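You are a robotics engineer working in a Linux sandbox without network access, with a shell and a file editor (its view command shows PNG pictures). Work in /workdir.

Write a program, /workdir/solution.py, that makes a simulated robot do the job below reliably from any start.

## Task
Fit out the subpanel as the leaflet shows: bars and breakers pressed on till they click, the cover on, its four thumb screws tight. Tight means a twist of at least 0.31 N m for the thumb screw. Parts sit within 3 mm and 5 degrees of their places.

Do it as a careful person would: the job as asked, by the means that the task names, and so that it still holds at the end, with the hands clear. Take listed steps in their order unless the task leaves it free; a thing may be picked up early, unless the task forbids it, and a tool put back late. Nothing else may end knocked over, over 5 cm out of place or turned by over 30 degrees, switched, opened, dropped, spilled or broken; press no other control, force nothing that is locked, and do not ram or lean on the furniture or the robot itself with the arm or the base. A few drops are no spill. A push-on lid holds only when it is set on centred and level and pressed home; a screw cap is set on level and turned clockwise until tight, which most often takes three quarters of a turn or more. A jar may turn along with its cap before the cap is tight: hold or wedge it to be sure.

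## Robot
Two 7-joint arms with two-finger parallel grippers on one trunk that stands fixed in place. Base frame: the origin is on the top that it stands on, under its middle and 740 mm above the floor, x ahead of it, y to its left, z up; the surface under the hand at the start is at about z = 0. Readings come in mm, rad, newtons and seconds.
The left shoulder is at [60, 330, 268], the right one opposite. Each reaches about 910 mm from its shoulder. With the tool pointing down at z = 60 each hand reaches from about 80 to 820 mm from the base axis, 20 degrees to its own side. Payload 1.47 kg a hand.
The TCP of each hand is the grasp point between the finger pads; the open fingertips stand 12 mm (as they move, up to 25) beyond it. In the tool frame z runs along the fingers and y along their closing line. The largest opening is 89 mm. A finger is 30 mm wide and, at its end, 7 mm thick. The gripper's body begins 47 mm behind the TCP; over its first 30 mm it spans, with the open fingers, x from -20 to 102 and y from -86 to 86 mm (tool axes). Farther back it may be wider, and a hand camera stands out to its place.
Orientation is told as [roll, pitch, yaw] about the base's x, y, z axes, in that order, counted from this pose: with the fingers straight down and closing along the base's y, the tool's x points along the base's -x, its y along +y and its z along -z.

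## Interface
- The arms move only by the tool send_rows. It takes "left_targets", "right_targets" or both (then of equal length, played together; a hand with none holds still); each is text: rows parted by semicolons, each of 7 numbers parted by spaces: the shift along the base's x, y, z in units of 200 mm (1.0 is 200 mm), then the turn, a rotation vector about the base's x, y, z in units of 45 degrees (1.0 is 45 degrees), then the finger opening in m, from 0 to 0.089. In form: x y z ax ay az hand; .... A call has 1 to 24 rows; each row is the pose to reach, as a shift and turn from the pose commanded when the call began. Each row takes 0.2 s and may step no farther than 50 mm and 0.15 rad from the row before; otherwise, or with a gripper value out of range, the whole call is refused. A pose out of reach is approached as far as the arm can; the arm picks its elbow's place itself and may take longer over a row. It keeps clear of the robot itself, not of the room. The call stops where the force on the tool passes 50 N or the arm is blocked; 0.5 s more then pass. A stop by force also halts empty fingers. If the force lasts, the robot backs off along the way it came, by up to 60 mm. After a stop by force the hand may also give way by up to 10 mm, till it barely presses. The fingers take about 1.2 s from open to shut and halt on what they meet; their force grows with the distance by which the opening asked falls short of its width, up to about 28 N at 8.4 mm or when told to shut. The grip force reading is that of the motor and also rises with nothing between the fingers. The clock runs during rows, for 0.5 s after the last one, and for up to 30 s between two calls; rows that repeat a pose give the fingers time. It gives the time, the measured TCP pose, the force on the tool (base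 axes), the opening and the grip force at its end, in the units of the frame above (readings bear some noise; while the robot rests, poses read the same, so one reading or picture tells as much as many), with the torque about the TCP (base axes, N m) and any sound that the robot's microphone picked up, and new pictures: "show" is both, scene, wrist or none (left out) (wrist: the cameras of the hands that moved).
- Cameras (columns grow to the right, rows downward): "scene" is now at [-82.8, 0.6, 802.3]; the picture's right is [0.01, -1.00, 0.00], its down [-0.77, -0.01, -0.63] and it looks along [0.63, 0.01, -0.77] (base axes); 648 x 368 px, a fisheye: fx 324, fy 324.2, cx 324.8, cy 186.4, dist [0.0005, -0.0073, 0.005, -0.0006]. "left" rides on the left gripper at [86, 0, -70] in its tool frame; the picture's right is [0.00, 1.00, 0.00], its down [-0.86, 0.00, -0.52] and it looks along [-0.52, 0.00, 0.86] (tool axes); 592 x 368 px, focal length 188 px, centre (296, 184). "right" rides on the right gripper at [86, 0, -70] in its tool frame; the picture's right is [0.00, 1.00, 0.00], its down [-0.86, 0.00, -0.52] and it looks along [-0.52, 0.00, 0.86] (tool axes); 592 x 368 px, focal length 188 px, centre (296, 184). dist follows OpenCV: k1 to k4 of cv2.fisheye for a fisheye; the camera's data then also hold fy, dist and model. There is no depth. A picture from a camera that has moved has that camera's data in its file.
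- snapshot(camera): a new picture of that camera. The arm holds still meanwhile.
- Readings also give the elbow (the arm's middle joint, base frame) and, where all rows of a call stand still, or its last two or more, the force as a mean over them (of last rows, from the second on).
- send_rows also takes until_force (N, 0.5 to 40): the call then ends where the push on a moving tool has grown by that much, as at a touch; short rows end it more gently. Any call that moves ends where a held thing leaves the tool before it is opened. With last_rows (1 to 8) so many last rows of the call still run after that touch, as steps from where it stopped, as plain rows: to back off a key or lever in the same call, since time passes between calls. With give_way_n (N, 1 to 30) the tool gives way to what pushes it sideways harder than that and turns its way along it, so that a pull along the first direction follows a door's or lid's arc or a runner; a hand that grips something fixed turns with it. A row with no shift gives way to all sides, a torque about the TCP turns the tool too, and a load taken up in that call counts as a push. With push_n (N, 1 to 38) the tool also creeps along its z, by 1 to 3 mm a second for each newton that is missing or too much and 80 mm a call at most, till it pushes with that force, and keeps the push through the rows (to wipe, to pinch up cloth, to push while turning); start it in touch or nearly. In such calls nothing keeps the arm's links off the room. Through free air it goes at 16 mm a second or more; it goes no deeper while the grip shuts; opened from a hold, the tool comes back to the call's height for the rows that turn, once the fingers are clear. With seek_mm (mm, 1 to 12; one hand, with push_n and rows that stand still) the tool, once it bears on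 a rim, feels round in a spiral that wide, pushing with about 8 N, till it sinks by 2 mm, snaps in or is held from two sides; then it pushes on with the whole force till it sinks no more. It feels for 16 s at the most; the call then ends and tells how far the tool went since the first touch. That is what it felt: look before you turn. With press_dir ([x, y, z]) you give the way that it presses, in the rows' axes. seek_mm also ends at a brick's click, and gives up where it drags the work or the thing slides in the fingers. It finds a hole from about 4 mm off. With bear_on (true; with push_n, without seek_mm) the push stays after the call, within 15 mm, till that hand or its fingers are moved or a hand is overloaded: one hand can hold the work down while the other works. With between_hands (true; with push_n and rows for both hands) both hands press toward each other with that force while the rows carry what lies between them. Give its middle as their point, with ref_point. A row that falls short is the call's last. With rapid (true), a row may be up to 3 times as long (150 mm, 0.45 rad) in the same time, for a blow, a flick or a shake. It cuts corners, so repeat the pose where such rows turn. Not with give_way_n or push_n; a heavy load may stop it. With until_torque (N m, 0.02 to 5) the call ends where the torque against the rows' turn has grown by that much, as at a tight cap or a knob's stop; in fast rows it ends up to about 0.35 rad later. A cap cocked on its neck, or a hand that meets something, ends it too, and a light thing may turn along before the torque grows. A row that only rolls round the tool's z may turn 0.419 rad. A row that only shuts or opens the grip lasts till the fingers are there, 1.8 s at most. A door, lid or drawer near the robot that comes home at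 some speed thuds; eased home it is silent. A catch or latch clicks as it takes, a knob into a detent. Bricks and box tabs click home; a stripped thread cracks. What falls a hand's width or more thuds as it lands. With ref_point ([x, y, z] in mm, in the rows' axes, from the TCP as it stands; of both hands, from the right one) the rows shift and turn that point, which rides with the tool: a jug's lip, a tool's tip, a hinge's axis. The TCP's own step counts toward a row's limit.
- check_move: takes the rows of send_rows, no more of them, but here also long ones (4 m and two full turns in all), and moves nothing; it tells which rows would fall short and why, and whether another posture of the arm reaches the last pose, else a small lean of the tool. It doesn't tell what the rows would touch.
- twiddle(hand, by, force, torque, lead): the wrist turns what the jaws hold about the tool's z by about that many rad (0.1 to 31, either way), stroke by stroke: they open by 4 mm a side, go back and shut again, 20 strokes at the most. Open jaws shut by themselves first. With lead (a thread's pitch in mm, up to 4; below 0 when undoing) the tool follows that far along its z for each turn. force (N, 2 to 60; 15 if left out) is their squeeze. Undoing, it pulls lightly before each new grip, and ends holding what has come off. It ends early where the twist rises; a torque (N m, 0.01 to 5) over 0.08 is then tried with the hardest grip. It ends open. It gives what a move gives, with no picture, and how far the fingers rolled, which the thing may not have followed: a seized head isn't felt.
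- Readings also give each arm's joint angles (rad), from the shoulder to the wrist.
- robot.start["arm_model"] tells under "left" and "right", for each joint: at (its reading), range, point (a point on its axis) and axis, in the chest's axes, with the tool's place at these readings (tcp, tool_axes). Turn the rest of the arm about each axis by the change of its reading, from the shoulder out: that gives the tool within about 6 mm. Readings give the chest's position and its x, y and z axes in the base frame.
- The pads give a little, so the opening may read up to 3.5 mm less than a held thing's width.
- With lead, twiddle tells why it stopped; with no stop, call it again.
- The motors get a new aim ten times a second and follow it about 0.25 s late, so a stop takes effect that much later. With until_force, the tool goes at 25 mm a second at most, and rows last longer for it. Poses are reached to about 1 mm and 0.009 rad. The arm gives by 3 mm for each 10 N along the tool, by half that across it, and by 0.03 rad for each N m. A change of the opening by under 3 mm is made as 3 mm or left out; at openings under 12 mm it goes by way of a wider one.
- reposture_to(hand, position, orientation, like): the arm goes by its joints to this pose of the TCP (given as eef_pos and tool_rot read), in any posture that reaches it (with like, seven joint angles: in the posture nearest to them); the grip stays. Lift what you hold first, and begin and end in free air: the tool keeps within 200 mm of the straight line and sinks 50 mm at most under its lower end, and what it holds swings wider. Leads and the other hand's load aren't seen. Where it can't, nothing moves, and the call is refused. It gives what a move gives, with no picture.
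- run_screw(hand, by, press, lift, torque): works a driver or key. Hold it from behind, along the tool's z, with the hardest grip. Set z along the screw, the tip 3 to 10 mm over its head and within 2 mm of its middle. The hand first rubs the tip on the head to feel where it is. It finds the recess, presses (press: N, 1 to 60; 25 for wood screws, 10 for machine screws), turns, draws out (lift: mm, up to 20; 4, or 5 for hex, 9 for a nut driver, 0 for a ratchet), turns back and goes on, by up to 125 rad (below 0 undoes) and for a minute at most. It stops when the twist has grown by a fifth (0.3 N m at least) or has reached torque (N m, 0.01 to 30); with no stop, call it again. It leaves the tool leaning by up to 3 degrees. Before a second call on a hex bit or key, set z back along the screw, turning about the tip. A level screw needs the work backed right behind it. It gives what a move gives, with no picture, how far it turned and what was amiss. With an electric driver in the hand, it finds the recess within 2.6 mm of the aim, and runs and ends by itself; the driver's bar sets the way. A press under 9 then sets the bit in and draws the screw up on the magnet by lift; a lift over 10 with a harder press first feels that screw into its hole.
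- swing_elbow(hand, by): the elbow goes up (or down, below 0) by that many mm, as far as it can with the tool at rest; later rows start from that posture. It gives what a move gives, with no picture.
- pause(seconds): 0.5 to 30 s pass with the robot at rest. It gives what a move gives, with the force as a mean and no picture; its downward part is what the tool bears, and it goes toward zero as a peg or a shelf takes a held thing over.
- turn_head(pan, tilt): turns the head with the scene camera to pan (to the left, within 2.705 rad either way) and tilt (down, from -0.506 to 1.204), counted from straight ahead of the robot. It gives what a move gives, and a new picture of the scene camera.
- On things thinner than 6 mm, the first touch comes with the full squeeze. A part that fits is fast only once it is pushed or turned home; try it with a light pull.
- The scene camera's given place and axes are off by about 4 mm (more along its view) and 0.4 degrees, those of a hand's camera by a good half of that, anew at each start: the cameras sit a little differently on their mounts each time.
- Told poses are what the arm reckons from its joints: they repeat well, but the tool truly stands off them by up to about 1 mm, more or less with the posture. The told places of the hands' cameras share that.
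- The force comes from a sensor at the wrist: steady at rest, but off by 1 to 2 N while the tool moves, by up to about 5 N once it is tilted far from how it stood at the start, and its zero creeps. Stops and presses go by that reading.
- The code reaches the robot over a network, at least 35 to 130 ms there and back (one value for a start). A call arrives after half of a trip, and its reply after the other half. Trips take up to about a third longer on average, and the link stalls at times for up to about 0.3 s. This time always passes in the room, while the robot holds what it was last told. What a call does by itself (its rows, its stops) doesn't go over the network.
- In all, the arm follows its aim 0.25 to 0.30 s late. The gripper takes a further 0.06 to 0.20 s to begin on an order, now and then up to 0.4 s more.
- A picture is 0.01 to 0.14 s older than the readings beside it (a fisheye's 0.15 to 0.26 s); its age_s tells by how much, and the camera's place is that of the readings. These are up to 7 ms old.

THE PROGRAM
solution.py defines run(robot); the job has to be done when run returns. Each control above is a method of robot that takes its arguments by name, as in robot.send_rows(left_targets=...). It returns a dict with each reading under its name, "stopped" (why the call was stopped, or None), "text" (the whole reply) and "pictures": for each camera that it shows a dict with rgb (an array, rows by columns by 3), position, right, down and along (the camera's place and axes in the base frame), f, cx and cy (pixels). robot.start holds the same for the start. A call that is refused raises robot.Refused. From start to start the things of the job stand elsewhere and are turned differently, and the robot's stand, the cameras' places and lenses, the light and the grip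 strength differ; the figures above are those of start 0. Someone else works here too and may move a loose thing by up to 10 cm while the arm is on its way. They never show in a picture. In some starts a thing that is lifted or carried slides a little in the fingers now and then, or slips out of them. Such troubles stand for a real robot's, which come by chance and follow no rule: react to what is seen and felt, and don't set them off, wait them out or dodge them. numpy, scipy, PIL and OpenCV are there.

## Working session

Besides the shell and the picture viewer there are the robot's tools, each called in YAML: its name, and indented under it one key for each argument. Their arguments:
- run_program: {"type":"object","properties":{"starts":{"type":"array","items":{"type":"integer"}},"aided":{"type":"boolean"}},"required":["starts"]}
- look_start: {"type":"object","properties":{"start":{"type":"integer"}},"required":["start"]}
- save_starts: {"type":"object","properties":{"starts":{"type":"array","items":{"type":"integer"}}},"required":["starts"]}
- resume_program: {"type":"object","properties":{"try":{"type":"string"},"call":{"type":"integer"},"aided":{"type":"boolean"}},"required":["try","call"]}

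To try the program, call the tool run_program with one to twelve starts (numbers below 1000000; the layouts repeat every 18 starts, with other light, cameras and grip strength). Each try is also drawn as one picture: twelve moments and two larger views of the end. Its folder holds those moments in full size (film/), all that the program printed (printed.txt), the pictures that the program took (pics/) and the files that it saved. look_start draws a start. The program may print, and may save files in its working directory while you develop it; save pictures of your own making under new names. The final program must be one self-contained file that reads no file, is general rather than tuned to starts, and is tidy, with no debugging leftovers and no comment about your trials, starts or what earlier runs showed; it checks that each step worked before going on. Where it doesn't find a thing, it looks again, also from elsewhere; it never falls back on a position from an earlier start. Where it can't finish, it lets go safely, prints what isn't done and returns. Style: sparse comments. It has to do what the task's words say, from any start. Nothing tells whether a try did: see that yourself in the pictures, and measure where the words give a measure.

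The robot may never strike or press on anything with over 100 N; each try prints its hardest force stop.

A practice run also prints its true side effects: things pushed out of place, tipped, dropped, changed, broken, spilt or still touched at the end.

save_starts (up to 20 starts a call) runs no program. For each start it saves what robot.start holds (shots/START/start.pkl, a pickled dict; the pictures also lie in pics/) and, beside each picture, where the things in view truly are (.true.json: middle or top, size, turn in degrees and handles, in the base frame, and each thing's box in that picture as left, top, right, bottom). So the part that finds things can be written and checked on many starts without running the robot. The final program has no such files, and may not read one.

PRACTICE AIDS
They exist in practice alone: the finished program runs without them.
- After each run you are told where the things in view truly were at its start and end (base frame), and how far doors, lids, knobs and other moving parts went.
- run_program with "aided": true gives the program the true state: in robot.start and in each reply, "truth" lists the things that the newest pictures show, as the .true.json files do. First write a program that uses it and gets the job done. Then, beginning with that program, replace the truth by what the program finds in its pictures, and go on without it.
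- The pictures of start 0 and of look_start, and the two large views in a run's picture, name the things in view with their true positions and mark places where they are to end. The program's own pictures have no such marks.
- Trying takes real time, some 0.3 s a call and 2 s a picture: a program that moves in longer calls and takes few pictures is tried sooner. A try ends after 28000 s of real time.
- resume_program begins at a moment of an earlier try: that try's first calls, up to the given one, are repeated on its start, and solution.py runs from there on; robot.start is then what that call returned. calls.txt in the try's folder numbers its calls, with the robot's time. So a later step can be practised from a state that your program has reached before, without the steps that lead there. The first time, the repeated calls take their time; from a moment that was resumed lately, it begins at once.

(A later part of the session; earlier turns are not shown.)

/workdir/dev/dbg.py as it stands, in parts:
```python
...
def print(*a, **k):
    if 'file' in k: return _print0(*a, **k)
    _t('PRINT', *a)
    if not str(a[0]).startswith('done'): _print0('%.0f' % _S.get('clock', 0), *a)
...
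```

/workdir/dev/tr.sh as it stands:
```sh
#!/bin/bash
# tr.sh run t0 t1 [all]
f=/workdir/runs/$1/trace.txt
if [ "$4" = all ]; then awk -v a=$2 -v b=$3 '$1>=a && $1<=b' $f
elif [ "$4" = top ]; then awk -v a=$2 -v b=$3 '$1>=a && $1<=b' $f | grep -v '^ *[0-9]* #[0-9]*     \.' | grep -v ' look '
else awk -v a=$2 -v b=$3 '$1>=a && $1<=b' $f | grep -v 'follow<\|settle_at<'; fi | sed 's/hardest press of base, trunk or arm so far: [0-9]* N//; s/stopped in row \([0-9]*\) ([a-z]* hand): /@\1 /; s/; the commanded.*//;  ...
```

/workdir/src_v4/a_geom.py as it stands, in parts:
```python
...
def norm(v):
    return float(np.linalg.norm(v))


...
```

View /workdir/v/m.png

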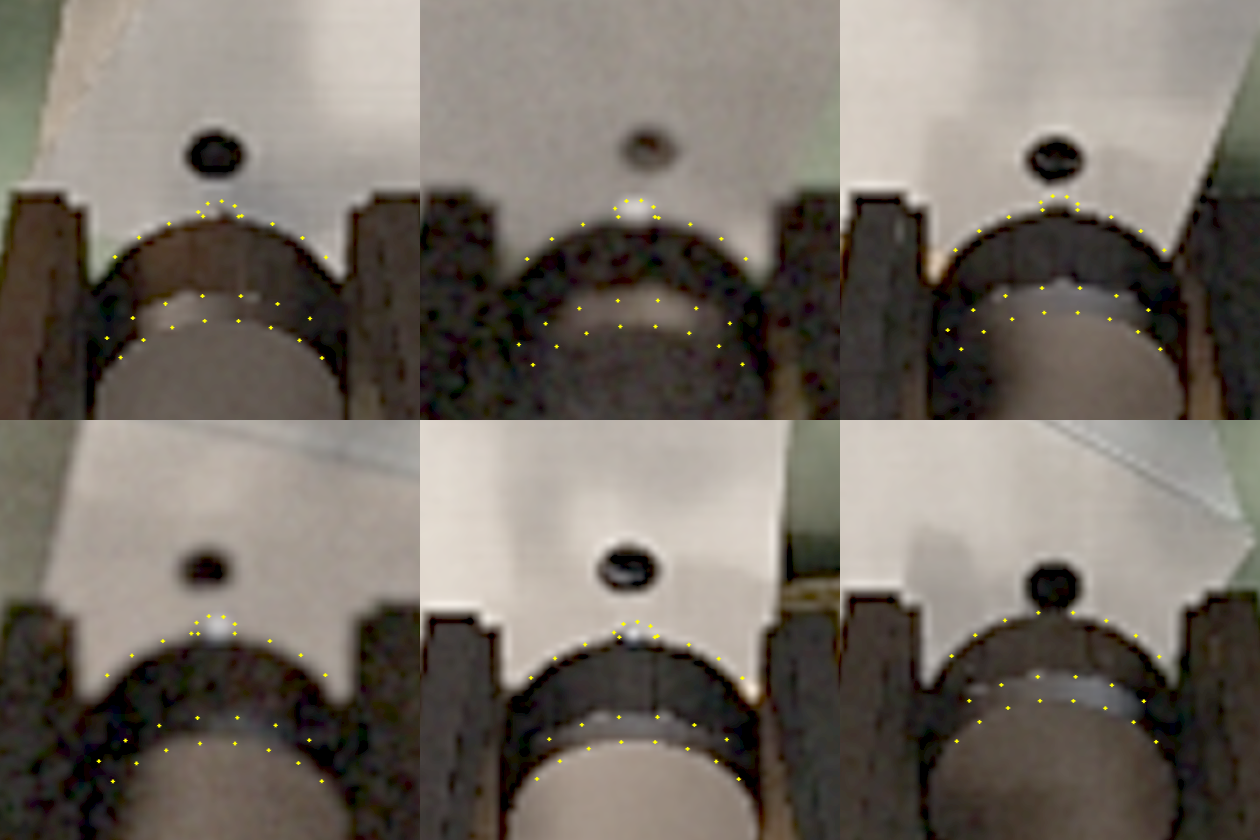

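```bash
cd /workdir && grep -n "BOX_TOP\b.*=\|SCREW_REST.*=\|SHANK.*=" src/c_models.py; cat > dev/q12.py <<'EOF'
import sys,re,glob,pickle,numpy as np
np.set_printoptions(precision=1,suppress=True,linewidth=200)
rows=[]
for run in sorted(glob.glob('runs/03[035]_start*')+glob.glob('runs/040_start*')):
    try: L=pickle.load(open(run+'/log.pkl','rb'))
    except Exception: continue
    T=open(run+'/trace.txt').read().splitlines(); kind=None; look=None; last=None; dz=0; seek=0
    for n,l in enumerate(T):
        m=re.search(r'PLAN (\w+)',l)
        if m: kind=m.group(1); look=None; seek=0; lean=re.search(r'leans (\d+) (\d+)',l); lean=lean and int(lean.group(2))
        if kind!='screw': continue
        m=re.search(r'look (\d+) . aim',l)
        if m: look=int(m.group(1))
        m=re.search(r'in_hand d \[(.*?)\]',l)
        if m: d=np.array(m.group(1).split(),float)
        if look is not None and '<feel_in' in l: last=l; seek+= ' seek' in l
        if look is not None and 'grip<release<put' in l:
            at=np.array(re.search(r'\[(.*?)\]',last).group(1).split(),float); F=np.array(re.search(r'F \[(.*?)\]',last).group(1).split(),float)
            p=L[look]; sc=[t for t in p['truth'] if 'screw' in t['name'] and 64<t['foot_top_z'][0]<80]
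            if sc:
                tip=sc[0]['foot_top_z'][0]-(p['tool'][2,3]-at[2])
                nxt=' '.join(T[n:n+14]); bad='thud' in nxt or 'hold nothing' in nxt
                rows.append((run[5:],l[:9],round(tip-51,1),F,d,seek,lean,sc[0]['tilt'],bad))
            look=None
print(len(rows))
h=np.array([r[2] for r in rows]); print(np.histogram(h,np.arange(-3,6,.5)))
for r in rows:
    if r[2]>1.3 or r[-1]: print(*r)
print('dz',np.histogram([np.linalg.norm(r[4]) for r in rows],[0,.3,.6,1,1.5,2,3,5,9])[0])
EOF
python3 dev/q12.py
```

```text
8:BOX_TOP = 55.4
16:SCREW_REST = 51.0
19:SHANK = 11.0
40:        s.hole(x, y, BOX_TOP, 2.75, weight=2)
42:        s.block(*np.sort([(69 * a, 134 * b, 4), (97 * a, 162 * b, BOX_TOP)], 0), edges="")
47:        s.block(*np.sort([(97 * a, -162, 0), (99.7 * a, 162, BOX_TOP)], 0), edges="")
48:        s.block(*np.sort([(-97, 162 * a, 0), (97, 164.6 * a, BOX_TOP)], 0), edges="")
50:            s.line((99.7 * a, -160, BOX_TOP), (99.7 * a, 160, BOX_TOP), a * X, Z, sharp=False, weight=0.3)
51:            s.line((-95, 164.6 * a, BOX_TOP), (95, 164.6 * a, BOX_TOP), a * Y, Z, sharp=False, weight=0.3)
222
(array([  0,   0,   0,   0,   2,  75, 102,  30,   4,   3,   0,   4,   1,   0,   1,   0,   0]), array([-3. , -2.5, -2. , -1.5, -1. , -0.5,  0. ,  0.5,  1. ,  1.5,  2. ,  2.5,  3. ,  3.5,  4. ,  4.5,  5. ,  5.5]))
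030_start118 1626 #715 4.4 [ 0.1  1.7 -0.8] [-1.8  0.   2.7] 0 38 0 False
030_start137  989 #490 1.8 [ 0.3 -1.1 -0.2] [0.1 0.  0.1] 0 0 0 False
033_start153 1041 #486 2.5 [ 0.5 -0.2  1.6] [-0.2  0.  -0.2] 1 0 0 False
035_start172 1834 #748 2.5 [0.  0.6 0. ] [ 0. -0.  0.] 0 38 0 False
035_start176 1321 #620 1.6 [ 2.   0.3 -0.1] [ 0. -0.  0.] 0 0 0 False
035_start178 1726 #745 1.4 [0.1 0.8 0.1] [0.2 0.  0.2] 0 0 0 False
035_start178 2012 #833 2.9 [0.4 0.  0.7] [0.1 0.  0.1] 0 37 1 True
040_start1009 1651 #677 1.4 [-0.4 -0.7  0.6] [ 0.1 -0.   0.1] 0 38 0 False
040_start1010 1561 #713 1.6 [ 0.  -1.4 -2.1] [ 0.3 -0.   0.3] 0 0 0 False
040_start203 1329 #625 3.1 [ 1.   0.  -0.3] [-0.1  0.   2.5] 0 0 0 False
040_start204  876 #491 2.7 [-2.5 -0.3 -0.8] [-0.2 -0.   1.3] 0 0 0 True
dz [166  25   3  12   7   2   7   0]
```

```bash
cd /workdir && for r in runs/03[035]_start* runs/040_start*; do awk -v r=${r#runs/} '/PLAN /{k=$4} k=="screw" && /seek<feel_in/{print r, prev; print "   ", $0} {prev=$0}' $r/trace.txt; done | sed 's/<put<bring_nearer//; s/J \[.*//; s/  */ /g' | cut -c1-300 | head -40; dev/tr.sh 035_start178 2000 2016 all | cut -c1-220
```

```text
030_start115 764 #419 . r ease_to<arrived<feel_in<put [ 583.1 -218.5 94.9] ln [0. 0.] yaw 135 F [-0.1 0.1 0.1] T [-20. 20. 10.] op 24.9 stopped in row 9 (right hand): TOUCH; the commanded pose now 
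 769 #420 . r seek<feel_in [ 581.9 -219. 90.7] ln [-0. 0.] yaw 135 F [-0.1 0. 0.7] T [-30. 0. 20.] op 24.9 the right tool went since the first touch: [-1.6, -0.5, -4.4] stopped in row 2 (right hand): it sank and bears again, or is held from two sides; the commanded pose is now the measured one 
030_start115 936 #466 . l ease_to<arrived<feel_in<put [ 415.6 -219.3 94.6] ln [-0. 0.] yaw 105 F [-0.4 0. 1.3] T [-20. -20. -10.] op 24.9 stopped in row 10 (left hand): TOUCH; the commanded pose now 
 942 #467 . l seek<feel_in [ 414.6 -218.5 91.1] ln [-0. 0.] yaw 105 F [-0.1 -1. 0.7] T [-50. -20. -10.] op 24.9 the left tool went since the first touch: [-1.1, 0.9, -3.5] stopped in row 2 (left hand): it sank and bears again, or is held from two sides; the commanded pose is now the measured one 
030_start115 1108 #514 . l ease_to<arrived<feel_in<put [582.6 77.6 96.1] ln [ 0. -0.] yaw 150 F [-0.3 0.3 1.4] T [-50. -40. -10.] op 24.9 stopped in row 9 (left hand): TOUCH; the commanded pose now 
 1116 #515 . l seek<feel_in [580.3 77.8 91.4] ln [0. 0.] yaw 150 F [ 0.6 -0.1 1.2] T [ 50. -30. -20.] op 24.9 the left tool went since the first touch: [-2.3, 0.2, -4.9] stopped in row 2 (left hand): it sank and bears again, or is held from two sides; the commanded pose is now the measured one 
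030_start115 1276 #559 . l ease_to<arrived<feel_in<put [415.8 78.4 93.7] ln [-0. 0.] yaw 135 F [-0.6 -0.3 0. ] T [ 10. -40. -10.] op 24.9 stopped in row 9 (left hand): TOUCH; the commanded pose now 
 1294 #560 . l seek<feel_in [415.1 78.5 90.6] ln [-1. -0.] yaw 134 F [ 1.8 -2. 4.5] op 24.9 the left tool went since the first touch: [-0.4, 0.6, 0.0] 
030_start118 955 #499 . l ease_to<arrived<feel_in<put [415.2 28.4 93.4] ln [-0. -0.] yaw 45 F [0. 0.1 0.8] T [-60. 10. 0.] op 24.8 stopped in row 10 (left hand): TOUCH; the commanded pose now 
 962 #500 . l seek<feel_in [415.1 28.3 90.4] ln [ 0. -0.] yaw 45 F [ 0. -0.9 1.3] T [20. 30. 0.] op 24.8 the left tool went since the first touch: [0.0, 0.0, 0.0] stopped in row 2 (left hand): it sank and bears again, or is held from two sides; the commanded pose is now the measured one 
030_start124 862 #455 . l ease_to<arrived<feel_in<put [415. 29.4 95.6] ln [ 0. -0.] yaw 180 F [ 0.1 -0.5 0.4] T [120. 40. -20.] op 24.9 stopped in row 8 (left hand): TOUCH; the commanded pose now 
 870 #456 . l seek<feel_in [414.9 28. 90.8] ln [-0. 0.] yaw 179 F [-0.4 -1.9 0.2] T [ 90. 10. -10.] op 24.9 the left tool went since the first touch: [-0.1, -1.2, -4.8] stopped in row 2 (left hand): it sank and bears again, or is held from two sides; the commanded pose is now the measured one 
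030_start124 1064 #521 . l ease_to<arrived<feel_in<put [416.6 29.6 95.9] ln [-0. -0.] yaw 45 F [ 0.1 -0.9 0.7] T [140. 50. 0.] op 24.9 stopped in row 8 (left hand): TOUCH; the commanded pose now 
 1071 #522 . l seek<feel_in [414.8 28.3 91. ] ln [0. 0.] yaw 44 F [ 0.3 -1.2 0.4] T [160. 0. -20.] op 24.9 the left tool went since the first touch: [-1.7, -1.2, -4.9] stopped in row 2 (left hand): it sank and bears again, or is held from two sides; the commanded pose is now the measured one 
030_start124 1326 #633 . l ease_to<arrived<feel_in<put [581.5 29.5 95.3] ln [0. 0.] yaw 90 F [ 0. -0.3 0.5] T [ 50. 0. -10.] op 24.9 stopped in row 9 (left hand): TOUCH; the commanded pose now 
 1333 #634 . l seek<feel_in [580.3 27.9 90.4] ln [-0. 0.] yaw 89 F [ 0.2 -0.8 1. ] T [ 40. 10. -10.] op 24.9 the left tool went since the first touch: [-1.3, -1.5, -4.9] stopped in row 2 (left hand): it sank and bears again, or is held from two sides; the commanded pose is now the measured one 
030_start126 1308 #579 . l ease_to<arrived<feel_in<put [412.1 15.3 93.1] ln [ 58. -15.] yaw -105 F [-3. 0.5 0.1] T [-50. 20. -90.] op 24.5 stopped in row 10 (left hand): TOUCH; the commanded pose now 
 1315 #580 . l seek<feel_in [411. 15.8 89.7] ln [ 59. -15.] yaw -104 F [0.3 0.3 1.1] T [ -90. -60. -110.] op 24.5 the left tool went since the first touch: [-1.0, 0.3, -3.5] stopped in row 2 (left hand): it sank and bears again, or is held from two sides; the commanded pose is now the measured one 
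030_start131 1448 #697 . l ease_to<arrived<feel_in<put [ 415.2 -250.7 90.5] ln [-38. 1.] yaw 89 F [-1.6 -1.1 1.9] T [ 230. 80. -120.] op 24.4 stopped in row 8 (left hand): TOUCH; the commanded pose now 
 1452 #698 . l seek<feel_in [ 415.1 -250.5 90.3] ln [-38. 0.] yaw 90 F [ 0.2 -2. 1.2] T [150. 30. -90.] op 24.4 the left tool went since the first touch: [-0.2, 0.2, -0.2] stopped in row 2 (left hand): it sank and bears again, or is held from two sides; the commanded pose is now the measured one 
030_start131 1452 #698 . l seek<feel_in [ 415.1 -250.5 90.3] ln [-38. 0.] yaw 90 F [ 0.2 -2. 1.2] T [150. 30. -90.] op 24.4 the left tool went since the first touch: [-0.2, 0.2, -0.2] stopped in row 2 (left hand): it sank and bears again, or is held from two sides; the commanded pose is now the meas
 1457 #699 . l seek<feel_in [ 414.9 -250.4 90.1] ln [-38. 0.] yaw 90 F [ 0.4 -1.4 1.2] T [ 120. 60. -120.] op 24.4 the left tool went since the first touch: [-0.1, 0.1, -0.1] stopped in row 2 (left hand): it sank and bears again, or is held from two sides; the commanded pose is now the measured one 
030_start131 1871 #836 . l ease_to<arrived<feel_in<put [405.2 17.5 94.3] ln [ 26. -27.] yaw -135 F [ 3.1 -0.5 2.3] T [-110. 480. 150.] op 24.4 stopped in row 6 (left hand): TOUCH; the commanded pose now 
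 1879 #837 . l seek<feel_in [402.7 16.8 89.4] ln [ 26. -27.] yaw -136 F [ 3.2 -1.2 2.6] T [-80. 450. 140.] op 24.4 the left tool went since the first touch: [-2.3, -0.9, -4.7] stopped in row 2 (left hand): it sank and bears again, or is held from two sides; the commanded pose is now the measured one
030_start134 847 #452 . r ease_to<arrived<feel_in<put [ 582.2 -268.4 94.6] ln [-0. 0.] yaw 105 F [ 0.8 -0.5 -0.2] T [ 50. 190. 0.] op 24.5 stopped in row 10 (right hand): TOUCH; the commanded pose no 
 853 #453 . r seek<feel_in [ 581.2 -268.2 91.1] ln [-0. 0.] yaw 105 F [ 0.9 -1.3 0.8] T [100. 150. 0.] op 24.5 the right tool went since the first touch: [-1.1, 0.0, -3.8] stopped in row 2 (right hand): it sank and bears again, or is held from two sides; the commanded pose is now the measured one 
030_start134 1058 #523 . l ease_to<arrived<feel_in<put [ 413.5 -265.2 93.1] ln [-7. -4.] yaw 121 F [-0.6 0.4 0.3] T [-30. -50. 20.] op 24.8 stopped in row 11 (left hand): TOUCH; the commanded pose now 
 1076 #524 . l seek<feel_in [ 413.1 -265. 90.4] ln [-7. -4.] yaw 119 F [-8.5 7.7 7.6] op 24.8 the left tool went since the first touch: [-0.1, 0.3, -0.1] 
030_start137 1165 #536 . l ease_to<arrived<feel_in<put [583.6 125.4 97.2] ln [-7. -2.] yaw 105 F [ 0.5 -0.4 0.6] T [ 60. 40. -20.] op 24.7 stopped in row 9 (left hand): TOUCH; the commanded pose now 
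 1174 #537 . l seek<feel_in [582.4 124.1 92.5] ln [-7. -2.] yaw 106 F [0.7 0.1 1.4] T [100. 20. 0.] op 24.7 the left tool went since the first touch: [-1.6, -1.4, -4.9] stopped in row 2 (left hand): it sank and bears again, or is held from two sides; the commanded pose is now the measured one 
030_start142 1127 #558 . l ease_to<arrived<feel_in<put [415. 27.2 94.6] ln [0. 0.] yaw 135 F [1.5 1.3 1.2] T [-140. 230. 10.] op 24.8 stopped in row 9 (left hand): TOUCH; the commanded pose now 
 1133 #559 . l seek<feel_in [414.1 28. 90.6] ln [0. 0.] yaw 135 F [1.8 0.8 1.7] T [-80. 220. 10.] op 24.8 the left tool went since the first touch: [-1.0, 0.7, -3.7] stopped in row 2 (left hand): it sank and bears again, or is held from two sides; the commanded pose is now the measured one 
030_start142 1170 #580 . r ease_to<arrived<feel_in<put [ 579.9 -268.8 95.2] ln [-0. 0.] yaw 60 F [-0.7 -0.2 0.5] T [ 30. -110. 10.] op 24.8 stopped in row 8 (right hand): TOUCH; the commanded pose now 
 1177 #581 . r seek<feel_in [ 580.2 -267.1 90.7] ln [-0. 0.] yaw 59 F [-1.1 -0.3 0.9] T [ -70. -130. 10.] op 24.8 the right tool went since the first touch: [0.0, 1.7, -4.9] stopped in row 2 (right hand): it sank and bears again, or is held from two sides; the commanded pose is now the measured one 
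030_start142 1342 #627 . l ease_to<arrived<feel_in<put [415.2 27.8 93.9] ln [-0. 0.] yaw -120 F [1.2 1.3 1.4] T [-170. 210. 0.] op 24.8 stopped in row 10 (left hand): TOUCH; the commanded pose now 
 1348 #628 . l seek<feel_in [414.3 28.4 90.2] ln [0. 0.] yaw -120 F [1.1 1.3 1.8] T [-170. 150. 20.] op 24.8 the left tool went since the first touch: [-1.0, 0.7, -3.6] stopped in row 2 (left hand): it sank and bears again, or is held from two sides; the commanded pose is now the measured one 
030_start142 1381 #650 . l ease_to<arrived<feel_in<put [ 412.9 -266.6 93.6] ln [-7. -4.] yaw 120 F [1.5 1.6 1.1] T [-130. 230. -20.] op 24.8 stopped in row 9 (left hand): TOUCH; the commanded pose now 
 1387 #651 . l seek<feel_in [ 412.4 -265.8 90.4] ln [-7. -4.] yaw 120 F [1.8 1.2 1.8] T [-170. 270. 0.] op 24.8 the left tool went since the first touch: [-0.4, 0.6, -3.4] stopped in row 2 (left hand): it sank and bears again, or is held from two sides; the commanded pose is now the measured one 
030_start142 1555 #698 . l ease_to<arrived<feel_in<put [580.8 26.4 94.5] ln [ 0. -0.] yaw 45 F [1.8 0.9 1.6] T [-130. 270. 0.] op 24.8 stopped in row 12 (left hand): TOUCH; the commanded pose now 
 1560 #699 . l seek<feel_in [579.7 27.5 90.6] ln [-0. -1.] yaw 45 F [1.3 0.5 2.3] T [-20. 250. 0.] op 24.8 the left tool went since the first touch: [-0.7, 0.6, 0.1] stopped in row 2 (left hand): it sank and bears again, or is held from two sides; the commanded pose is now the measured one 
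2003 #827  l swing<travel<put<bring_nearer [417.1 43.7 140.5] ln [-36 10] yaw 75 F [ 0.3 -0.1 0 ] op 24.5 J [ 43 3 -18 134 53 50 -119]
2005 #828  l ease_to<travel<put<bring_nearer [417.5 43.7 107.5] ln [-36 10] yaw 75 F [ 0.6 -0.1 -0.2] op 24.5 J [ 42 8 -17 134 58 48 -124]
2005 #829 look 128 l aim<put<bring_nearer
2005 #829 in_hand d [0.1 0 0.1] turn [0 0 0] m 0.61
2005 #829 fit track_box d [ 0.3 -0.6 0 ] turn [0 0 0.1] m 0.81
2006 #830  l swing<aim<put<bring_nearer [418 42.8 106.3] ln [-36 10] yaw 75 F [ 0.4 -0.1 0 ] op 24.5 J [ 42 8 -17 134 59 48 -125]
2007 #831  l ease_to<feel_in<put<bring_nearer [417.9 42.8 98.7] ln [-36 10] yaw 75 F [ 0.5 -0.2 0 ] op 24.5 J [ 42 9 -17 134 60 47 -126]
2010 #832  l ease_to<arrived<feel_in<put [418 43.5 88.4] ln [-36 10] yaw 75 F [0.4 0 0.7] T [-20 30 10] op 24.5 @13 TOUCH
2012 #833  l grip<release<put<bring_nearer [417.9 43.5 88.2] ln [-36 10] yaw 75 F [ 0.3 -0.1 -0.1] op 34.3 J [ 42 11 -16 134 61 47 -128]
2013 #834  l rise<tighten [417.5 43.4 132.6] ln [-36 10] yaw 75 F [ 0.2 0.3 -0.5] op 34.3 J [ 42 5 -17 134 54 49 -120]
2016 #835  l swing<travel<tighten [402.5 39.1 147 ] ln [-16 10] yaw 151 F [ 0.4 -0.1 0.1] op 34.3 J [ 47 3 -15 129 26 52 -13]
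```

```bash
cd /workdir && cat > dev/q13.py <<'EOF'
import cv2,numpy as np,json,glob,sys
run=sys.argv[1]; ims=[]
for n in map(int,sys.argv[2:]):
    im=cv2.imread(f'runs/{run}/pics/{n:03d}_right.png'); j=json.load(open(f'runs/{run}/pics/{n:03d}_right.json'))
    im=cv2.resize(im,None,fx=.7,fy=.7,interpolation=cv2.INTER_AREA)
    cv2.putText(im,f"{n} {j['position']}",(5,16),0,.5,(0,255,255),2); ims.append(im)
while len(ims)%3: ims.append(ims[0]*0)
cv2.imwrite('v/m.png',np.vstack([np.hstack(ims[i:i+3]) for i in range(0,len(ims),3)]))
EOF
python3 dev/q13.py 039_start1008 408 415 417 424 449 459 461 463 465 468 476 485
```

```text
(no output)
```

View /workdir/v/m.png

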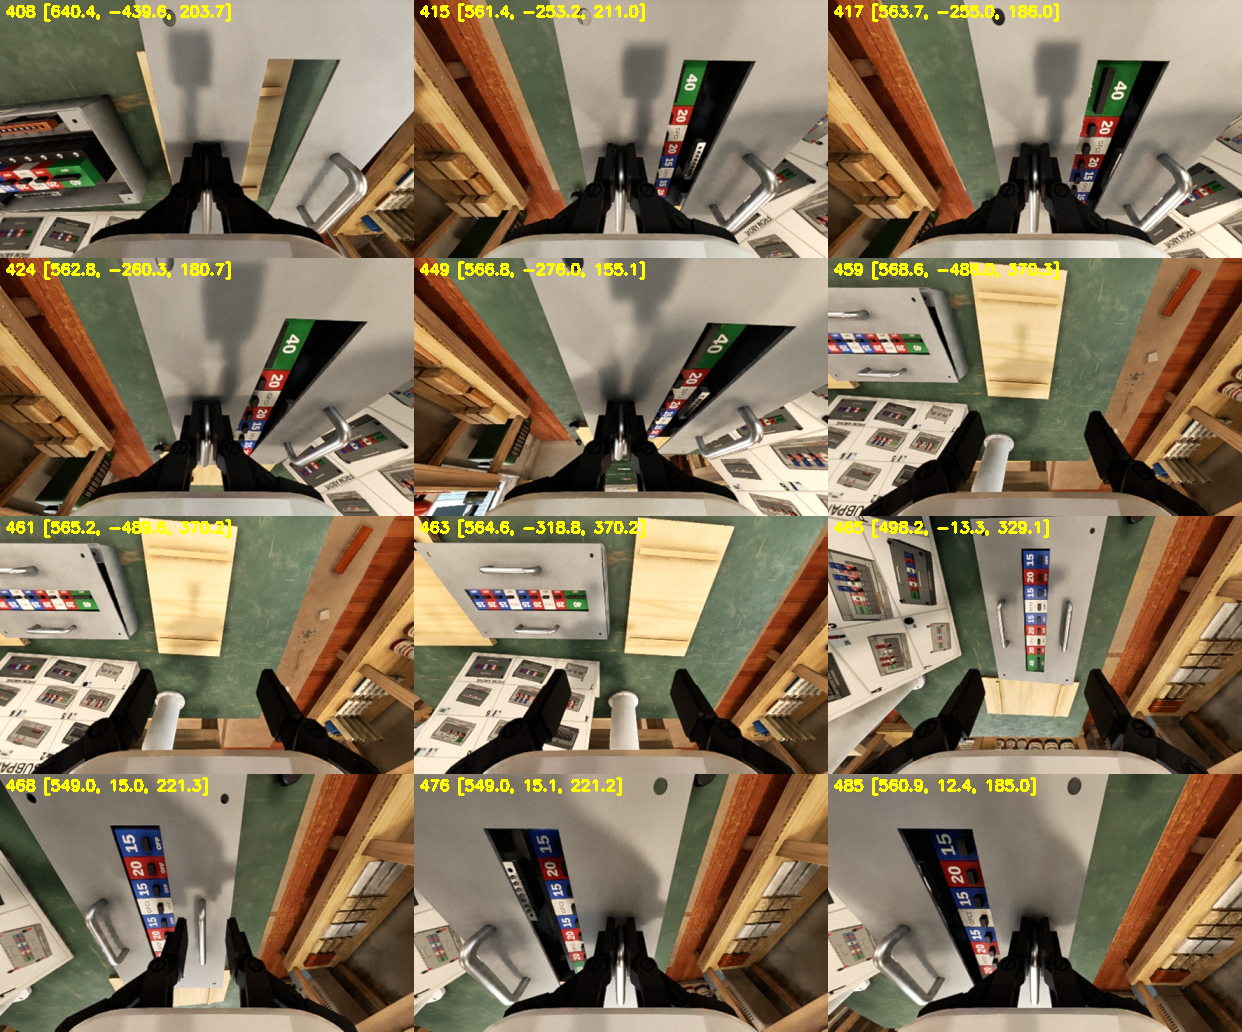

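```bash
cd /workdir && for r in runs/03[035]_start* runs/040_start*; do echo -n "${r#runs/}:$(grep -c 'ease_to<put_cover' $r/trace.txt)/$(grep -c 'grip<pick_cover' $r/trace.txt)/$(grep -c 'pop' $r/trace.txt) "; done; echo; r=040_start1009; t=$(grep -n 'pick_cover' runs/$r/trace.txt | head -1 | cut -d: -f2 | awk '{print $1}'); dev/tr.sh $r $((t-12)) $((t+52)) all | sed 's/ J \[.*//' | cut -c1-200
```

```text
030_start115:2/1/0 030_start118:4/2/1 030_start124:2/1/0 030_start126:2/1/0 030_start130:2/1/1 030_start131:2/1/0 030_start133:2/1/0 030_start134:2/1/0 030_start136:2/1/1 030_start137:2/1/0 030_start140:18/8/4 030_start142:2/1/0 033_start130:2/1/0 033_start140:2/1/0 033_start145:2/1/1 033_start146:9/1/1 033_start147:2/1/0 033_start150:2/1/0 033_start153:2/1/1 033_start156:4/1/0 033_start157:2/1/0 033_start159:2/1/1 033_start160:2/1/0 033_start161:0/0/0 035_start161:2/1/0 035_start162:2/1/0 035_start164:2/1/2 035_start169:2/1/1 035_start170:2/2/0 035_start172:2/1/1 035_start173:2/1/1 035_start174:2/1/1 035_start175:2/1/0 035_start176:2/1/0 035_start177:2/1/0 035_start178:2/1/0 040_start1004:2/1/0 040_start1008:2/1/0 040_start1009:2/1/0 040_start1010:2/1/1 040_start202:2/1/0 040_start203:2/1/4 040_start204:2/1/3 040_start205:2/1/1 
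 673 #357  r swing<travel<view_from<install_cover [ 498.6 -100.7 189.9] ln [0 0] yaw -90 F [ 0.1 -0.6 0.3] op 0.0
 676 #358  r grip<travel<view_from<install_cover [498.2 -99.4 189.8] ln [0 0] yaw -90 F [ 0.2 -0.5 0 ] op 88.8
 676 #359 look 43 r view_from<install_cover
 678 #360  r swing<travel<view_from<locate_cover [ 477.9 -492.1 300.1] ln [0 0] yaw 180 F [ 0.2 -0.4 0.1] op 88.8
 678 #361 look 44 r view_from<locate_cover<install_cover
 681 #362  r swing<travel<view_from<locate_cover [ 412 -525.1 208.7] ln [ 0 0] yaw -90 F [ 0.2 -0.5 0.3] op 88.8
 681 #363 look 45 r view_from<locate_cover<install_cover
 681 #363 fit locate_cover d [-0.3 -0.3 -0.2] turn [ 0.1 0.2 -0.1] m 0.93
 681 #363 COVER [ 412 -546.2 18.9] tilt 6 yaw 23.7
 685 #364  r swing<travel<pick_cover<install_cover [ 487 -566 130.8] ln [ 6 -1] yaw 114 F [ 0 -0.3 0.3] op 88.8
 686 #365  r grip<travel<pick_cover<install_cover [ 486.9 -565.9 130.7] ln [ 6 -1] yaw 114 F [ 0 -0.3 0.5] op 35.7
 688 #366  r ease_to<travel<pick_cover<install_cover [ 486.7 -566.3 95.9] ln [ 6 0] yaw 114 F [ 0 -0.5 0.5] op 35.7
 688 #367 look 46 r pick_cover<install_cover
 688 #367 fit pick_cover d [-0.4 -0.4 0 ] turn [0 0 -0.2] m 0.82
 689 #368  r swing<pick_cover<install_cover [ 485.5 -566.7 90.6] ln [ 6 0] yaw 114 F [ 0 -0.4 0.3] op 35.7
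 694 #369  r ease_to<pick_cover<install_cover [ 485.8 -566.2 47 ] ln [ 6 0] yaw 114 F [ 0.4 -0.3 0.4] op 35.7
 696 #370  r grip<pick_cover<install_cover [ 485.8 -566.2 46.9] ln [ 6 0] yaw 114 F [ 0.6 -0.2 0.4] op 9.9
 698 #371  r ease_to<draw_out<lift<pick_cover [ 486.6 -566.7 49.8] ln [ 5 -1] yaw 114 F [ 0.4 -0.6 -2.6] T [ 60 -10 0] op 9.9 @6 TOUCH
 698 #372  r draw_out<lift<pick_cover<install_cover [ 486.6 -566.4 48.9] ln [ 6 0] yaw 114 F [ 0.5 -0.8 -2.2] op 9.9
 701 #373  r ease_to<draw_out<lift<pick_cover [ 486.5 -566.7 60.1] ln [ 5 -1] yaw 114 F [ 0.1 -0.5 -4.2] op 9.9
 703 #374  r rise<lift<pick_cover<install_cover [ 486.2 -567.3 152.7] ln [ 6 0] yaw 114 F [ 0.1 -0.6 -4.6] op 9.9
 703 #375 look 47 r cover_in_hand<pick_cover<install_cover
 703 #375 cover_in_hand d [1.5 0.6 3.3] turn [ 0.1 3.6 -0.2]
 707 #376  r put_cover<install_cover [ 486.4 -567 289.9] ln [ 6 0] yaw 114 F [ 0 -0.1 -4.7] op 9.9
 710 #377  r swing<put_cover<install_cover [ 560 -167.6 234 ] ln [3 0] yaw 90 F [ 0.2 -0.5 -4.5] op 9.9
 710 #378 look 48 r cover_in_hand<put_cover<install_cover
 710 #378 cover_in_hand d [-0.6 -0.9 0.7] turn [0.2 0.6 0.8]
 711 #379  r swing<put_cover<install_cover [ 559.6 -168 193.8] ln [4 0] yaw 90 F [ 0.1 -0.4 -4.3] op 9.9
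 711 #380 look 49 r cover_in_hand<put_cover<install_cover
 711 #380 cover_in_hand d [-0.5 -0.5 -0.6] turn [-0.5 0 -0.1]
 712 #381  r swing<put_cover<install_cover [ 559.1 -168.1 143.9] ln [ 4 0] yaw 90 F [ 0.2 -0.2 -4.5] op 9.9
 712 #382 look 50 r cover_in_hand<put_cover<install_cover
 712 #382 cover_in_hand d [0.4 0.8 1.2] turn [ 0.5 0.1 0 ]
 713 #383  r swing<put_cover<install_cover [ 560.3 -168.3 119 ] ln [4 0] yaw 90 F [-0.1 -0.6 -4.5] op 9.9
 713 #384 look 51 r cover_in_hand<put_cover<install_cover
 713 #384 cover_in_hand d [-0.2 -0.1 -0.1] turn [ 0 -0.1 0 ]
 714 #385  r swing<put_cover<install_cover [ 559.7 -167.9 110 ] ln [4 0] yaw 90 F [ 0.2 -0.6 -4.3] op 9.9
 718 #386  r ease_to<put_cover<install_cover [ 560.5 -168.2 95.9] ln [4 0] yaw 90 F [ 0 -0.3 -4.4] op 9.9
 722 #387  r ease_to<put_cover<install_cover [ 560.6 -168.2 84.8] ln [5 0] yaw 90 F [ 0.3 -0.5 -2.3] T [ 80 -180 60] op 9.9 @15 TOUCH
 723 #388  r grip<release<put_cover<install_cover [ 560 -168 84.9] ln [5 0] yaw 90 F [ 0.4 -0.5 0.5] op 29.7
 724 #389  r rise<travel<view_from<locate_cover [ 559.7 -168 129.3] ln [4 0] yaw 90 F [ 0.1 -0.3 0.3] op 29.7
 726 #390  r swing<travel<view_from<locate_cover [ 478.2 -120.5 299.9] ln [0 0] yaw -180 F [ 0.4 -0.3 0.3] op 29.7
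 728 #391  r grip<travel<view_from<locate_cover [ 478.3 -120.6 299.7] ln [0 0] yaw -180 F [ 0.3 -0.4 0.2] op 88.8
 728 #392 look 52 r view_from<locate_cover<install_cover
 731 #393  r swing<travel<view_from<locate_cover [ 498.3 -100.9 246.7] ln [0 0] yaw -90 F [ 0.2 -0.5 0.4] op 88.8
 731 #394 look 53 r view_from<locate_cover<install_cover
 731 #394 fit locate_cover d [0 0.5 0.1] turn [-0.2 -0.1 0 ] m 0.82
 731 #394 COVER [ 498.3 -120.4 56.5] tilt 0 yaw -0.0
 731 #394 PRINT done: cover
 731 #394 INSTALL screw [ 83 -148 51]
 733 #395  r swing<travel<park<use [ 418.8 -471.6 280 ] ln [ 0 0] yaw -150 F [-0.2 -0.9 0.3] op 88.8
 735 #396  l swing<travel<view_from<close_views [612.7 116.6 131.4] ln [0 0] yaw 150 F [-0.4 -0.3 0 ] op 0.0
```

```bash
cd /workdir && for r in 033_start146 033_start156 035_start170 030_start118; do echo == $r; grep -E 'put_cover|COVER|cover_in_hand d|PRINT cover|pop' runs/$r/trace.txt | grep -v ' look ' | sed 's/ J \[.*//; s/<install_cover//; s/  */ /g; s/; the commanded.*//; s/\. \]/]/g' | cut -c1-150 | awk 'NR>8' | head -22; done
```

```text
== 033_start146
 779 #426 . r swing<put_cover [ 561.1 -166. 143.7] ln [2. 1.] yaw 90 F [ 0.4 0.1 -3.8] op 10.1
 779 #427 cover_in_hand d [ 0.3 -0.1 0.8] turn [-0.1 0.2 0.1]
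 780 #428 . r swing<put_cover [ 561.1 -165.9 118.2] ln [2. 0.] yaw 90 F [ 0.1 0.2 -4.7] op 10.1
 780 #429 cover_in_hand d [-0.2 -0.1 -0.6] turn [ 0.1 -0. 0]
 781 #430 . r swing<put_cover [ 560.9 -166.5 109.5] ln [2. 0.] yaw 90 F [ 0.1 0.3 -4.7] op 10.1
 785 #431 . r ease_to<put_cover [ 561.3 -165.9 97.6] ln [2. 1.] yaw 90 F [ 0. 0.5 -3.8] T [-320. -290. 20.] op 10.1 stopped in row 15 (right hand): TO
 787 #432 . r ease_to<put_cover [ 561.5 -166.1 118.3] ln [2. 0.] yaw 90 F [ 0.4 0.1 -4.3] op 10.1
 787 #433 cover_in_hand d [ 0. -0.1 0.7] turn [-0.6 0.9 -0]
 788 #434 . r swing<put_cover [ 561.1 -166.5 118.4] ln [ 3. -0.] yaw 90 F [ 0.2 0.2 -4.4] op 10.1
 788 #435 cover_in_hand d [0.1 0.1 0.3] turn [ 0.1 -0.1 0]
 790 #436 . r swing<put_cover [ 560.4 -166.9 109.8] ln [ 3. -0.] yaw 90 F [-0.2 0.5 -4.3] op 10.1
 793 #437 . r ease_to<put_cover [ 561.2 -165.9 97.7] ln [2. 0.] yaw 90 F [-0.1 0.8 -0.4] op 10.1
 795 #438 . r ease_to<put_cover [ 561.2 -166.2 96.1] ln [2. 0.] yaw 90 F [ 0.1 1.4 -1.4] T [-540. -10. -10.] op 10.1 stopped in row 5 (right hand): TO
 798 #439 . r ease_to<put_cover [ 561.1 -166.4 118.1] ln [ 3. -0.] yaw 90 F [-0.3 0.3 -4.6] op 10.1
 798 #440 cover_in_hand d [ 0.2 -0.3 1.4] turn [-0.2 1.7 0]
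 799 #441 . r swing<put_cover [ 560.9 -166.3 118.3] ln [ 4. -0.] yaw 90 F [-0.1 0.1 -4.4] op 10.1
 799 #442 cover_in_hand d [-0. 0.4 0.9] turn [0.7 0.3 0.1]
 800 #443 . r swing<put_cover [ 561.6 -166.4 110.6] ln [5. 0.] yaw 90 F [-0.1 -0.1 -4.4] op 10.1
 804 #444 . r ease_to<put_cover [ 561.6 -166.2 98.3] ln [4. 1.] yaw 90 F [-0.3 0. -4.2] T [-290. -290. 30.] op 10.1 stopped in row 15 (right hand): TO
 806 #445 . r ease_to<put_cover [ 561.9 -166.3 119.5] ln [5. 0.] yaw 90 F [-0.3 0.3 -4.4] op 10.1
 806 #446 cover_in_hand d [0. 0. 0.4] turn [ 0. 0.4 -0]
 807 #447 . r swing<put_cover [ 560.9 -168.5 118.7] ln [5. 0.] yaw 90 F [-0.2 0.3 -4.2] op 10.1
== 033_start156
 734 #407 cover_in_hand d [-0.3 0.4 0.1] turn [ 0.1 -0. -0.1]
 735 #408 . r swing<put_cover [437.5 -67.1 118.6] ln [ 4. -1.] yaw 89 F [-0.2 -0.6 -4.3] op 9.9
 735 #409 cover_in_hand d [ 0.3 -0.3 0.4] turn [0.1 0.1 0]
 736 #410 . r swing<put_cover [437.6 -67.6 111.5] ln [ 4. -1.] yaw 89 F [-0.2 -0.5 -4.8] op 9.9
 740 #411 . r ease_to<put_cover [436.9 -67.2 97.9] ln [ 4. -0.] yaw 89 F [-0.4 -0.6 -4.7] T [-140. 230. 0.] op 9.9 stopped in row 15 (right hand): TOU
 743 #412 . r ease_to<put_cover [437.7 -67.6 119.7] ln [ 4. -1.] yaw 89 F [-0.4 -0.6 -4.8] op 9.9
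 743 #413 cover_in_hand d [-0. -0.1 -0.3] turn [0.1 0.1 0.1]
 744 #414 . r swing<put_cover [437.4 -67.6 118.9] ln [ 4. -1.] yaw 89 F [-0.3 -0.6 -5] op 9.9
 744 #415 cover_in_hand d [0.4 0.1 0.2] turn [ 0. 0. -0.]
 745 #416 . r swing<put_cover [437.2 -66.8 110.6] ln [ 4. -0.] yaw 89 F [-0.4 -0.4 -4.6] op 9.9
 748 #417 . r ease_to<put_cover [437.5 -67.5 96.6] ln [ 4. -0.] yaw 89 F [-0.6 -0.5 -4.7] op 9.9
 752 #418 . r ease_to<put_cover [437.2 -67.1 85] ln [ 5. -0.] yaw 89 F [-0.6 -0.7 -2.6] T [-110. 30. -30.] op 9.9 stopped in row 15 (right hand): TOUC
 754 #419 . r grip<release<put_cover [437.5 -67.1 85.1] ln [ 5. -1.] yaw 89 F [0.4 0.2 2] op 29.1
 762 #425 COVER [500.6 -19.8 56.9] tilt 0 yaw 0.2
== 035_start170
 735 #399 cover_in_hand d [-0.3 -0.4 0.4] turn [-0. -0.1 -0.1]
 736 #400 . r swing<put_cover [560.6 -71.2 145] ln [-7. 1.] yaw -91 F [-0.2 0. -4.4] op 10.0
 736 #401 cover_in_hand d [ 0.2 0.4 -0.5] turn [ 0.2 0.2 -0]
 738 #402 . r swing<put_cover [560.2 -71.6 119.8] ln [-7. 1.] yaw -91 F [-0.6 -0.1 -4.6] op 10.0
 738 #403 cover_in_hand d [-0.2 -0.1 0.5] turn [-0.2 -0.2 0]
 739 #404 . r swing<put_cover [559.9 -71.5 111.5] ln [-7. 1.] yaw -91 F [-0.5 0. -4.3] op 10.0
 742 #405 . r ease_to<put_cover [560.7 -70.8 97] ln [-7. 1.] yaw -91 F [-0.4 0. -4.5] op 10.0
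 746 #406 . r ease_to<put_cover [560.6 -70.9 85.6] ln [-7. 1.] yaw -91 F [-0.7 -0.3 -2.8] T [ 210. -320. 20.] op 10.0 stopped in row 15 (right hand): 
 747 #407 . r grip<release<put_cover [559.8 -70.9 85.9] ln [-7. 1.] yaw -91 F [-0.2 0.2 0.6] op 29.5
 755 #413 COVER [ 498.8 -118.7 57.1] tilt 0 yaw 179.9
== 030_start118
 836 #433 . r swing<put_cover [437. -71.3 146.6] ln [-11. -1.] yaw -89 F [ 0.6 0.2 -4.6] op 10.0
 836 #434 cover_in_hand d [-0.1 0.6 -0.2] turn [ 0. -0.1 -0.1]
 837 #435 . r swing<put_cover [436.6 -71. 120.3] ln [-11. -1.] yaw -89 F [ 0.6 0. -4.3] op 10.0
 837 #436 cover_in_hand d [-0.1 -0.4 0.1] turn [-0.3 0.1 0.1]
 839 #437 . r swing<put_cover [436.5 -70.6 112.7] ln [-11. -1.] yaw -88 F [ 0.2 0.3 -4.3] op 10.0
 842 #438 . r ease_to<put_cover [436.8 -71.3 97.2] ln [-11. -1.] yaw -88 F [ 0.3 0.3 -4.3] op 10.0
 846 #439 . r ease_to<put_cover [437.4 -70.3 86.4] ln [-11. -1.] yaw -89 F [ 0.2 -0.4 -2.4] T [240. 90. -80.] op 10.0 stopped in row 15 (right hand): 
 847 #440 . r grip<release<put_cover [437.4 -70.2 86.6] ln [-11. -1.] yaw -89 F [0.8 0. 0.5] op 29.6
 857 #446 COVER [ 499.7 -120.8 57.3] tilt 0 yaw -0.3
 872 #455 cover_in_hand d [ 0.9 -0.4 9.1] turn [-0.6 8.1 -0.3]
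 877 #456 . r put_cover [561.7 -75.2 290.1] ln [1. 0.] yaw -90 F [ 0. -0.1 -4.1] op 10.0
 878 #457 . r swing<put_cover [562.2 -72.3 236.1] ln [-8. 1.] yaw -91 F [-0.1 0.3 -5.4] op 10.0
 878 #458 cover_in_hand d [ 0.8 -0.7 0.5] turn [-0. -0. -0.]
 880 #459 . r swing<put_cover [562. -71.9 196.7] ln [-8. 0.] yaw -91 F [ 0.6 0.1 -4.7] op 10.0
 880 #460 cover_in_hand d [-0.7 0.3 -0.6] turn [0.1 0.1 0.1]
 881 #461 . r swing<put_cover [561.9 -71.5 146.1] ln [-8. 0.] yaw -91 F [ 0.4 -0.2 -4.5] op 10.0
 881 #462 cover_in_hand d [0.3 0.6 0.1] turn [ 0.2 0.1 -0.1]
 883 #463 . r swing<put_cover [560.2 -72. 119.9] ln [-8. 0.] yaw -91 F [ 0. 0.3 -4.4] op 10.0
 883 #464 cover_in_hand d [-0.2 -0.4 -0.2] turn [-0.1 -0.1 0]
 885 #465 . r swing<put_cover [560.4 -71.8 111.8] ln [-8. 1.] yaw -91 F [ 0. 0.2 -4.4] op 10.0
 888 #466 . r ease_to<put_cover [560.1 -72.7 97.3] ln [-8. 1.] yaw -91 F [ 0.1 0.1 -4.7] op 10.0
 892 #467 . r ease_to<put_cover [561.2 -71.5 86] ln [-8. 1.] yaw -91 F [-0.7 0. -2] T [ 130. -270. -30.] op 10.0 stopped in row 15 (right hand): TOUCH
```

```bash
cd /workdir && sed -n 1,94p src/d_view.py; cat dev/data.py | head -40; sed -n 1,30p src/c_models.py
```

```text
# ---------------------------------------------------------------- pictures

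LENS_DOUBT = np.array([3, 3, 5, 0.008, 0.008, 0.008, 0.012, 0.02, 1.5, 1.5])


class View:
    """A hand camera's picture, with that camera's errors (place, axes, focal length, bulge, centre) and colour gains."""

    def __init__(self, picture, tool, opening, lens, gain):
        self.rgb = np.ascontiguousarray(picture["rgb"])
        self.img = cv2.GaussianBlur(self.rgb.astype(np.float32), (0, 0), 0.6)
        self.vivid = (2 * self.img - self.img.mean(2, keepdims=True))
        self.told = axes(picture["position"], np.array(picture["down"], float), picture["along"])
        self.f = picture["f"]
        self.centre = np.array([picture["cx"], picture["cy"]]) - 0.5
        self.size = self.rgb.shape[:2]
        self.tool, self.opening, self.lens, self.gain = tool, opening, lens, gain
        self.free = self.beside_gripper()

    def camera(self, lens=None):
        lens = self.lens if lens is None else lens
        return self.told @ frame(lens[:3], lens[3:6])

    @property
    def eye(self):
        return self.camera()[:3, 3]

    def within(self, room):
        """The same picture, with another frame as the room."""
        view = copy(self)
        view.told, view.tool = inv(room) @ self.told, inv(room) @ self.tool
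        return view

    def project(self, points, lens=None):
        lens = self.lens if lens is None else lens
        q = apply(inv(self.camera(lens)), points)
        flat = q[..., :2] / np.maximum(q[..., 2:], 5.0)
        bulge = 1 + lens[6] + lens[7] * np.minimum((flat ** 2).sum(-1, keepdims=True), 4)
        return self.centre + lens[8:10] + self.f * flat * bulge

    def rays(self, pixels):
        seen = (np.asarray(pixels, float) - self.centre - self.lens[8:10]) / self.f
        flat = seen
        for _ in range(4):
            flat = seen / (1 + self.lens[6] + self.lens[7] * (flat ** 2).sum(-1, keepdims=True))
        return unit(np.concatenate([flat, np.ones_like(flat[..., :1])], -1) @ self.camera()[:3, :3].T)

    def on_level(self, pixels, z):
        rays = self.rays(pixels)
        return self.eye + rays * ((z - self.eye[2]) / np.minimum(rays[..., 2:], -0.05))

    def beside_gripper(self):
        free = np.ones(self.size, np.uint8)
        tip, half = tip_reach(self.opening), self.opening / 2
        pad = corners((-16, half - 1, tip - 60), (16, half + 6, tip + 1))
        back = corners((-12, half, tip - 60), (12, half + 13, tip - 4))
        link = np.vstack([corners((-16, half, tip - 62), (16, half + 21, tip - 42)),
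                          corners((-16, 10, -60), (16, 72 + half / 3, -46))])
        for part, side in itertools.product((pad, back, link), (1, -1)):
            outline = self.project(apply(self.tool, part * [1, side, 1]))
            cv2.fillConvexPoly(free, cv2.convexHull(np.round(outline).astype(np.int32)), 0)
        free[305:] = 0
        free[:2] = free[:, :2] = free[:, -2:] = 0
        return free

    def beside(self, known, in_box):
        """Where the picture shows none of these things; the box's floor is left open with `in_box`."""
        free = self.free.copy()
        for shape, T in known:
            for hull in shape.hulls if shape is not BOX else shape.hulls[1:] if in_box else [shape.points]:
                outline = self.project(apply(T, hull)).clip(-2000, 2000)
                cv2.fillConvexPoly(free, cv2.convexHull(np.round(outline).astype(np.int32)), 0)
        return free

    def at(self, image, pixels):
        p = np.asarray(pixels, np.float32)
        flat = p.reshape(-1, 2)
        rows = -(-len(flat) // 1000)
        grid = np.resize(flat, (max(rows, 1), 1000, 2)) if len(flat) else np.zeros((1, 1, 2), np.float32)
        values = cv2.remap(image, grid, None, cv2.INTER_LINEAR, borderMode=cv2.BORDER_CONSTANT)
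        return values.reshape((-1,) + image.shape[2:])[:len(flat)].reshape(p.shape[:-1] + image.shape[2:])

    def shows(self, points):
        return self.at(self.free, self.project(points)) > 0

    def colours(self, points):
        return self.at(self.img, self.project(points)) * self.gain

    def outline(self, shape, T, others):
        """The shape's edge points that show here: indices, pixels, directions, normals and the darker side."""
        index = shape.seen(apply(inv(T), self.eye))
        points = apply(T, shape.rows[index, :3])
import sys; sys.path.insert(0,'/workdir/dev')
from util import *
def runs(s): return f'/workdir/runs/00{8 if s in (0,1,2,3,4,5,6,8) else 9}_start{s}'
BOXY={0:-120,1:-120,2:-120,3:-20,4:-20,5:-120,6:-120,7:-70,8:-120,9:-20,10:-120,11:-20,12:-20,13:80,14:-70,15:-120,16:-120,17:-70}
def log(s): return getlog(runs(s) if isinstance(s,int) else s)
def views(g,L,own=False):
    lens={'left':np.zeros(10),'right':np.zeros(10)}
    gain={'left':np.ones(3),'right':np.ones(3)}
    return [g['View'](l,l['tool'],l['opening'],l['lens'] if own else lens[l['cam']],l['gain'] if own else gain[l['cam']]) for l in L]
class FakeRobot:
    Refused=Exception
    def __init__(s): s.start={h+k:v for h in ('left','right') for k,v in (('_eef_pos',[400,0,300]),('_tool_rot',[0,0,0]))}
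def job_from(g,s):
    job=g['Job'](FakeRobot()); job.box,job.board,job.cover=s['box'],s['board'],s['cover']
    job.hand=job.left if s['hand']=='left' else job.right
    job.fitted=[g['Part'](k,T) for k,T in s['fitted']]
    for k,T,sure,failed in s['loose']:
        p=g['Part'](k,T); p.sure,p.failed=sure,list(failed); job.loose.append(p)
    return job


# ---------------------------------------------------------------- the kit

BOARD_TOP = 18.0
BOARD_HALF = np.array([163.0, 128.0])
BOARD_HOLES = [(90.0, y) for y in (-90.0, -30.0, 30.0, 90.0)]
BOX_TOP = 55.4
BOX_HALF = np.array([100.0, 165.0])
SCREW_HOLES = [(83.0, -148.0), (-83.0, -148.0), (83.0, 148.0), (-83.0, 148.0)]
SLOT_PITCH = 25.4
SLOT_FLOOR = 12.4
BREAKER_SEAT = 14.2
BAR_SEAT = 29.6
BAR_TOP = 12.1
SCREW_REST = 51.0
BAR_PLACES = {"silver": (-72.0, 45.0), "copper": (74.0, -45.0)}
BREAKER_TOP = 55.6
SHANK = 11.0
COVER_THICK = 2.5
HANDLE = np.array([61.5, 45.5, 35.0])

# The leaflet's steps 3 to 5: colour and slot number (the double breaker spans slots 1 and 2).
BREAKER_STEPS = [("white", 7), ("white", 4), ("green", 1.5),
                 ("red", 3), ("red", 5), ("red", 9),
                 ("blue", 6), ("blue", 8), ("blue", 10)]


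def dark_outline(shape, first):
    """Marks the edges from row `first` on as the outline of something dark."""
```

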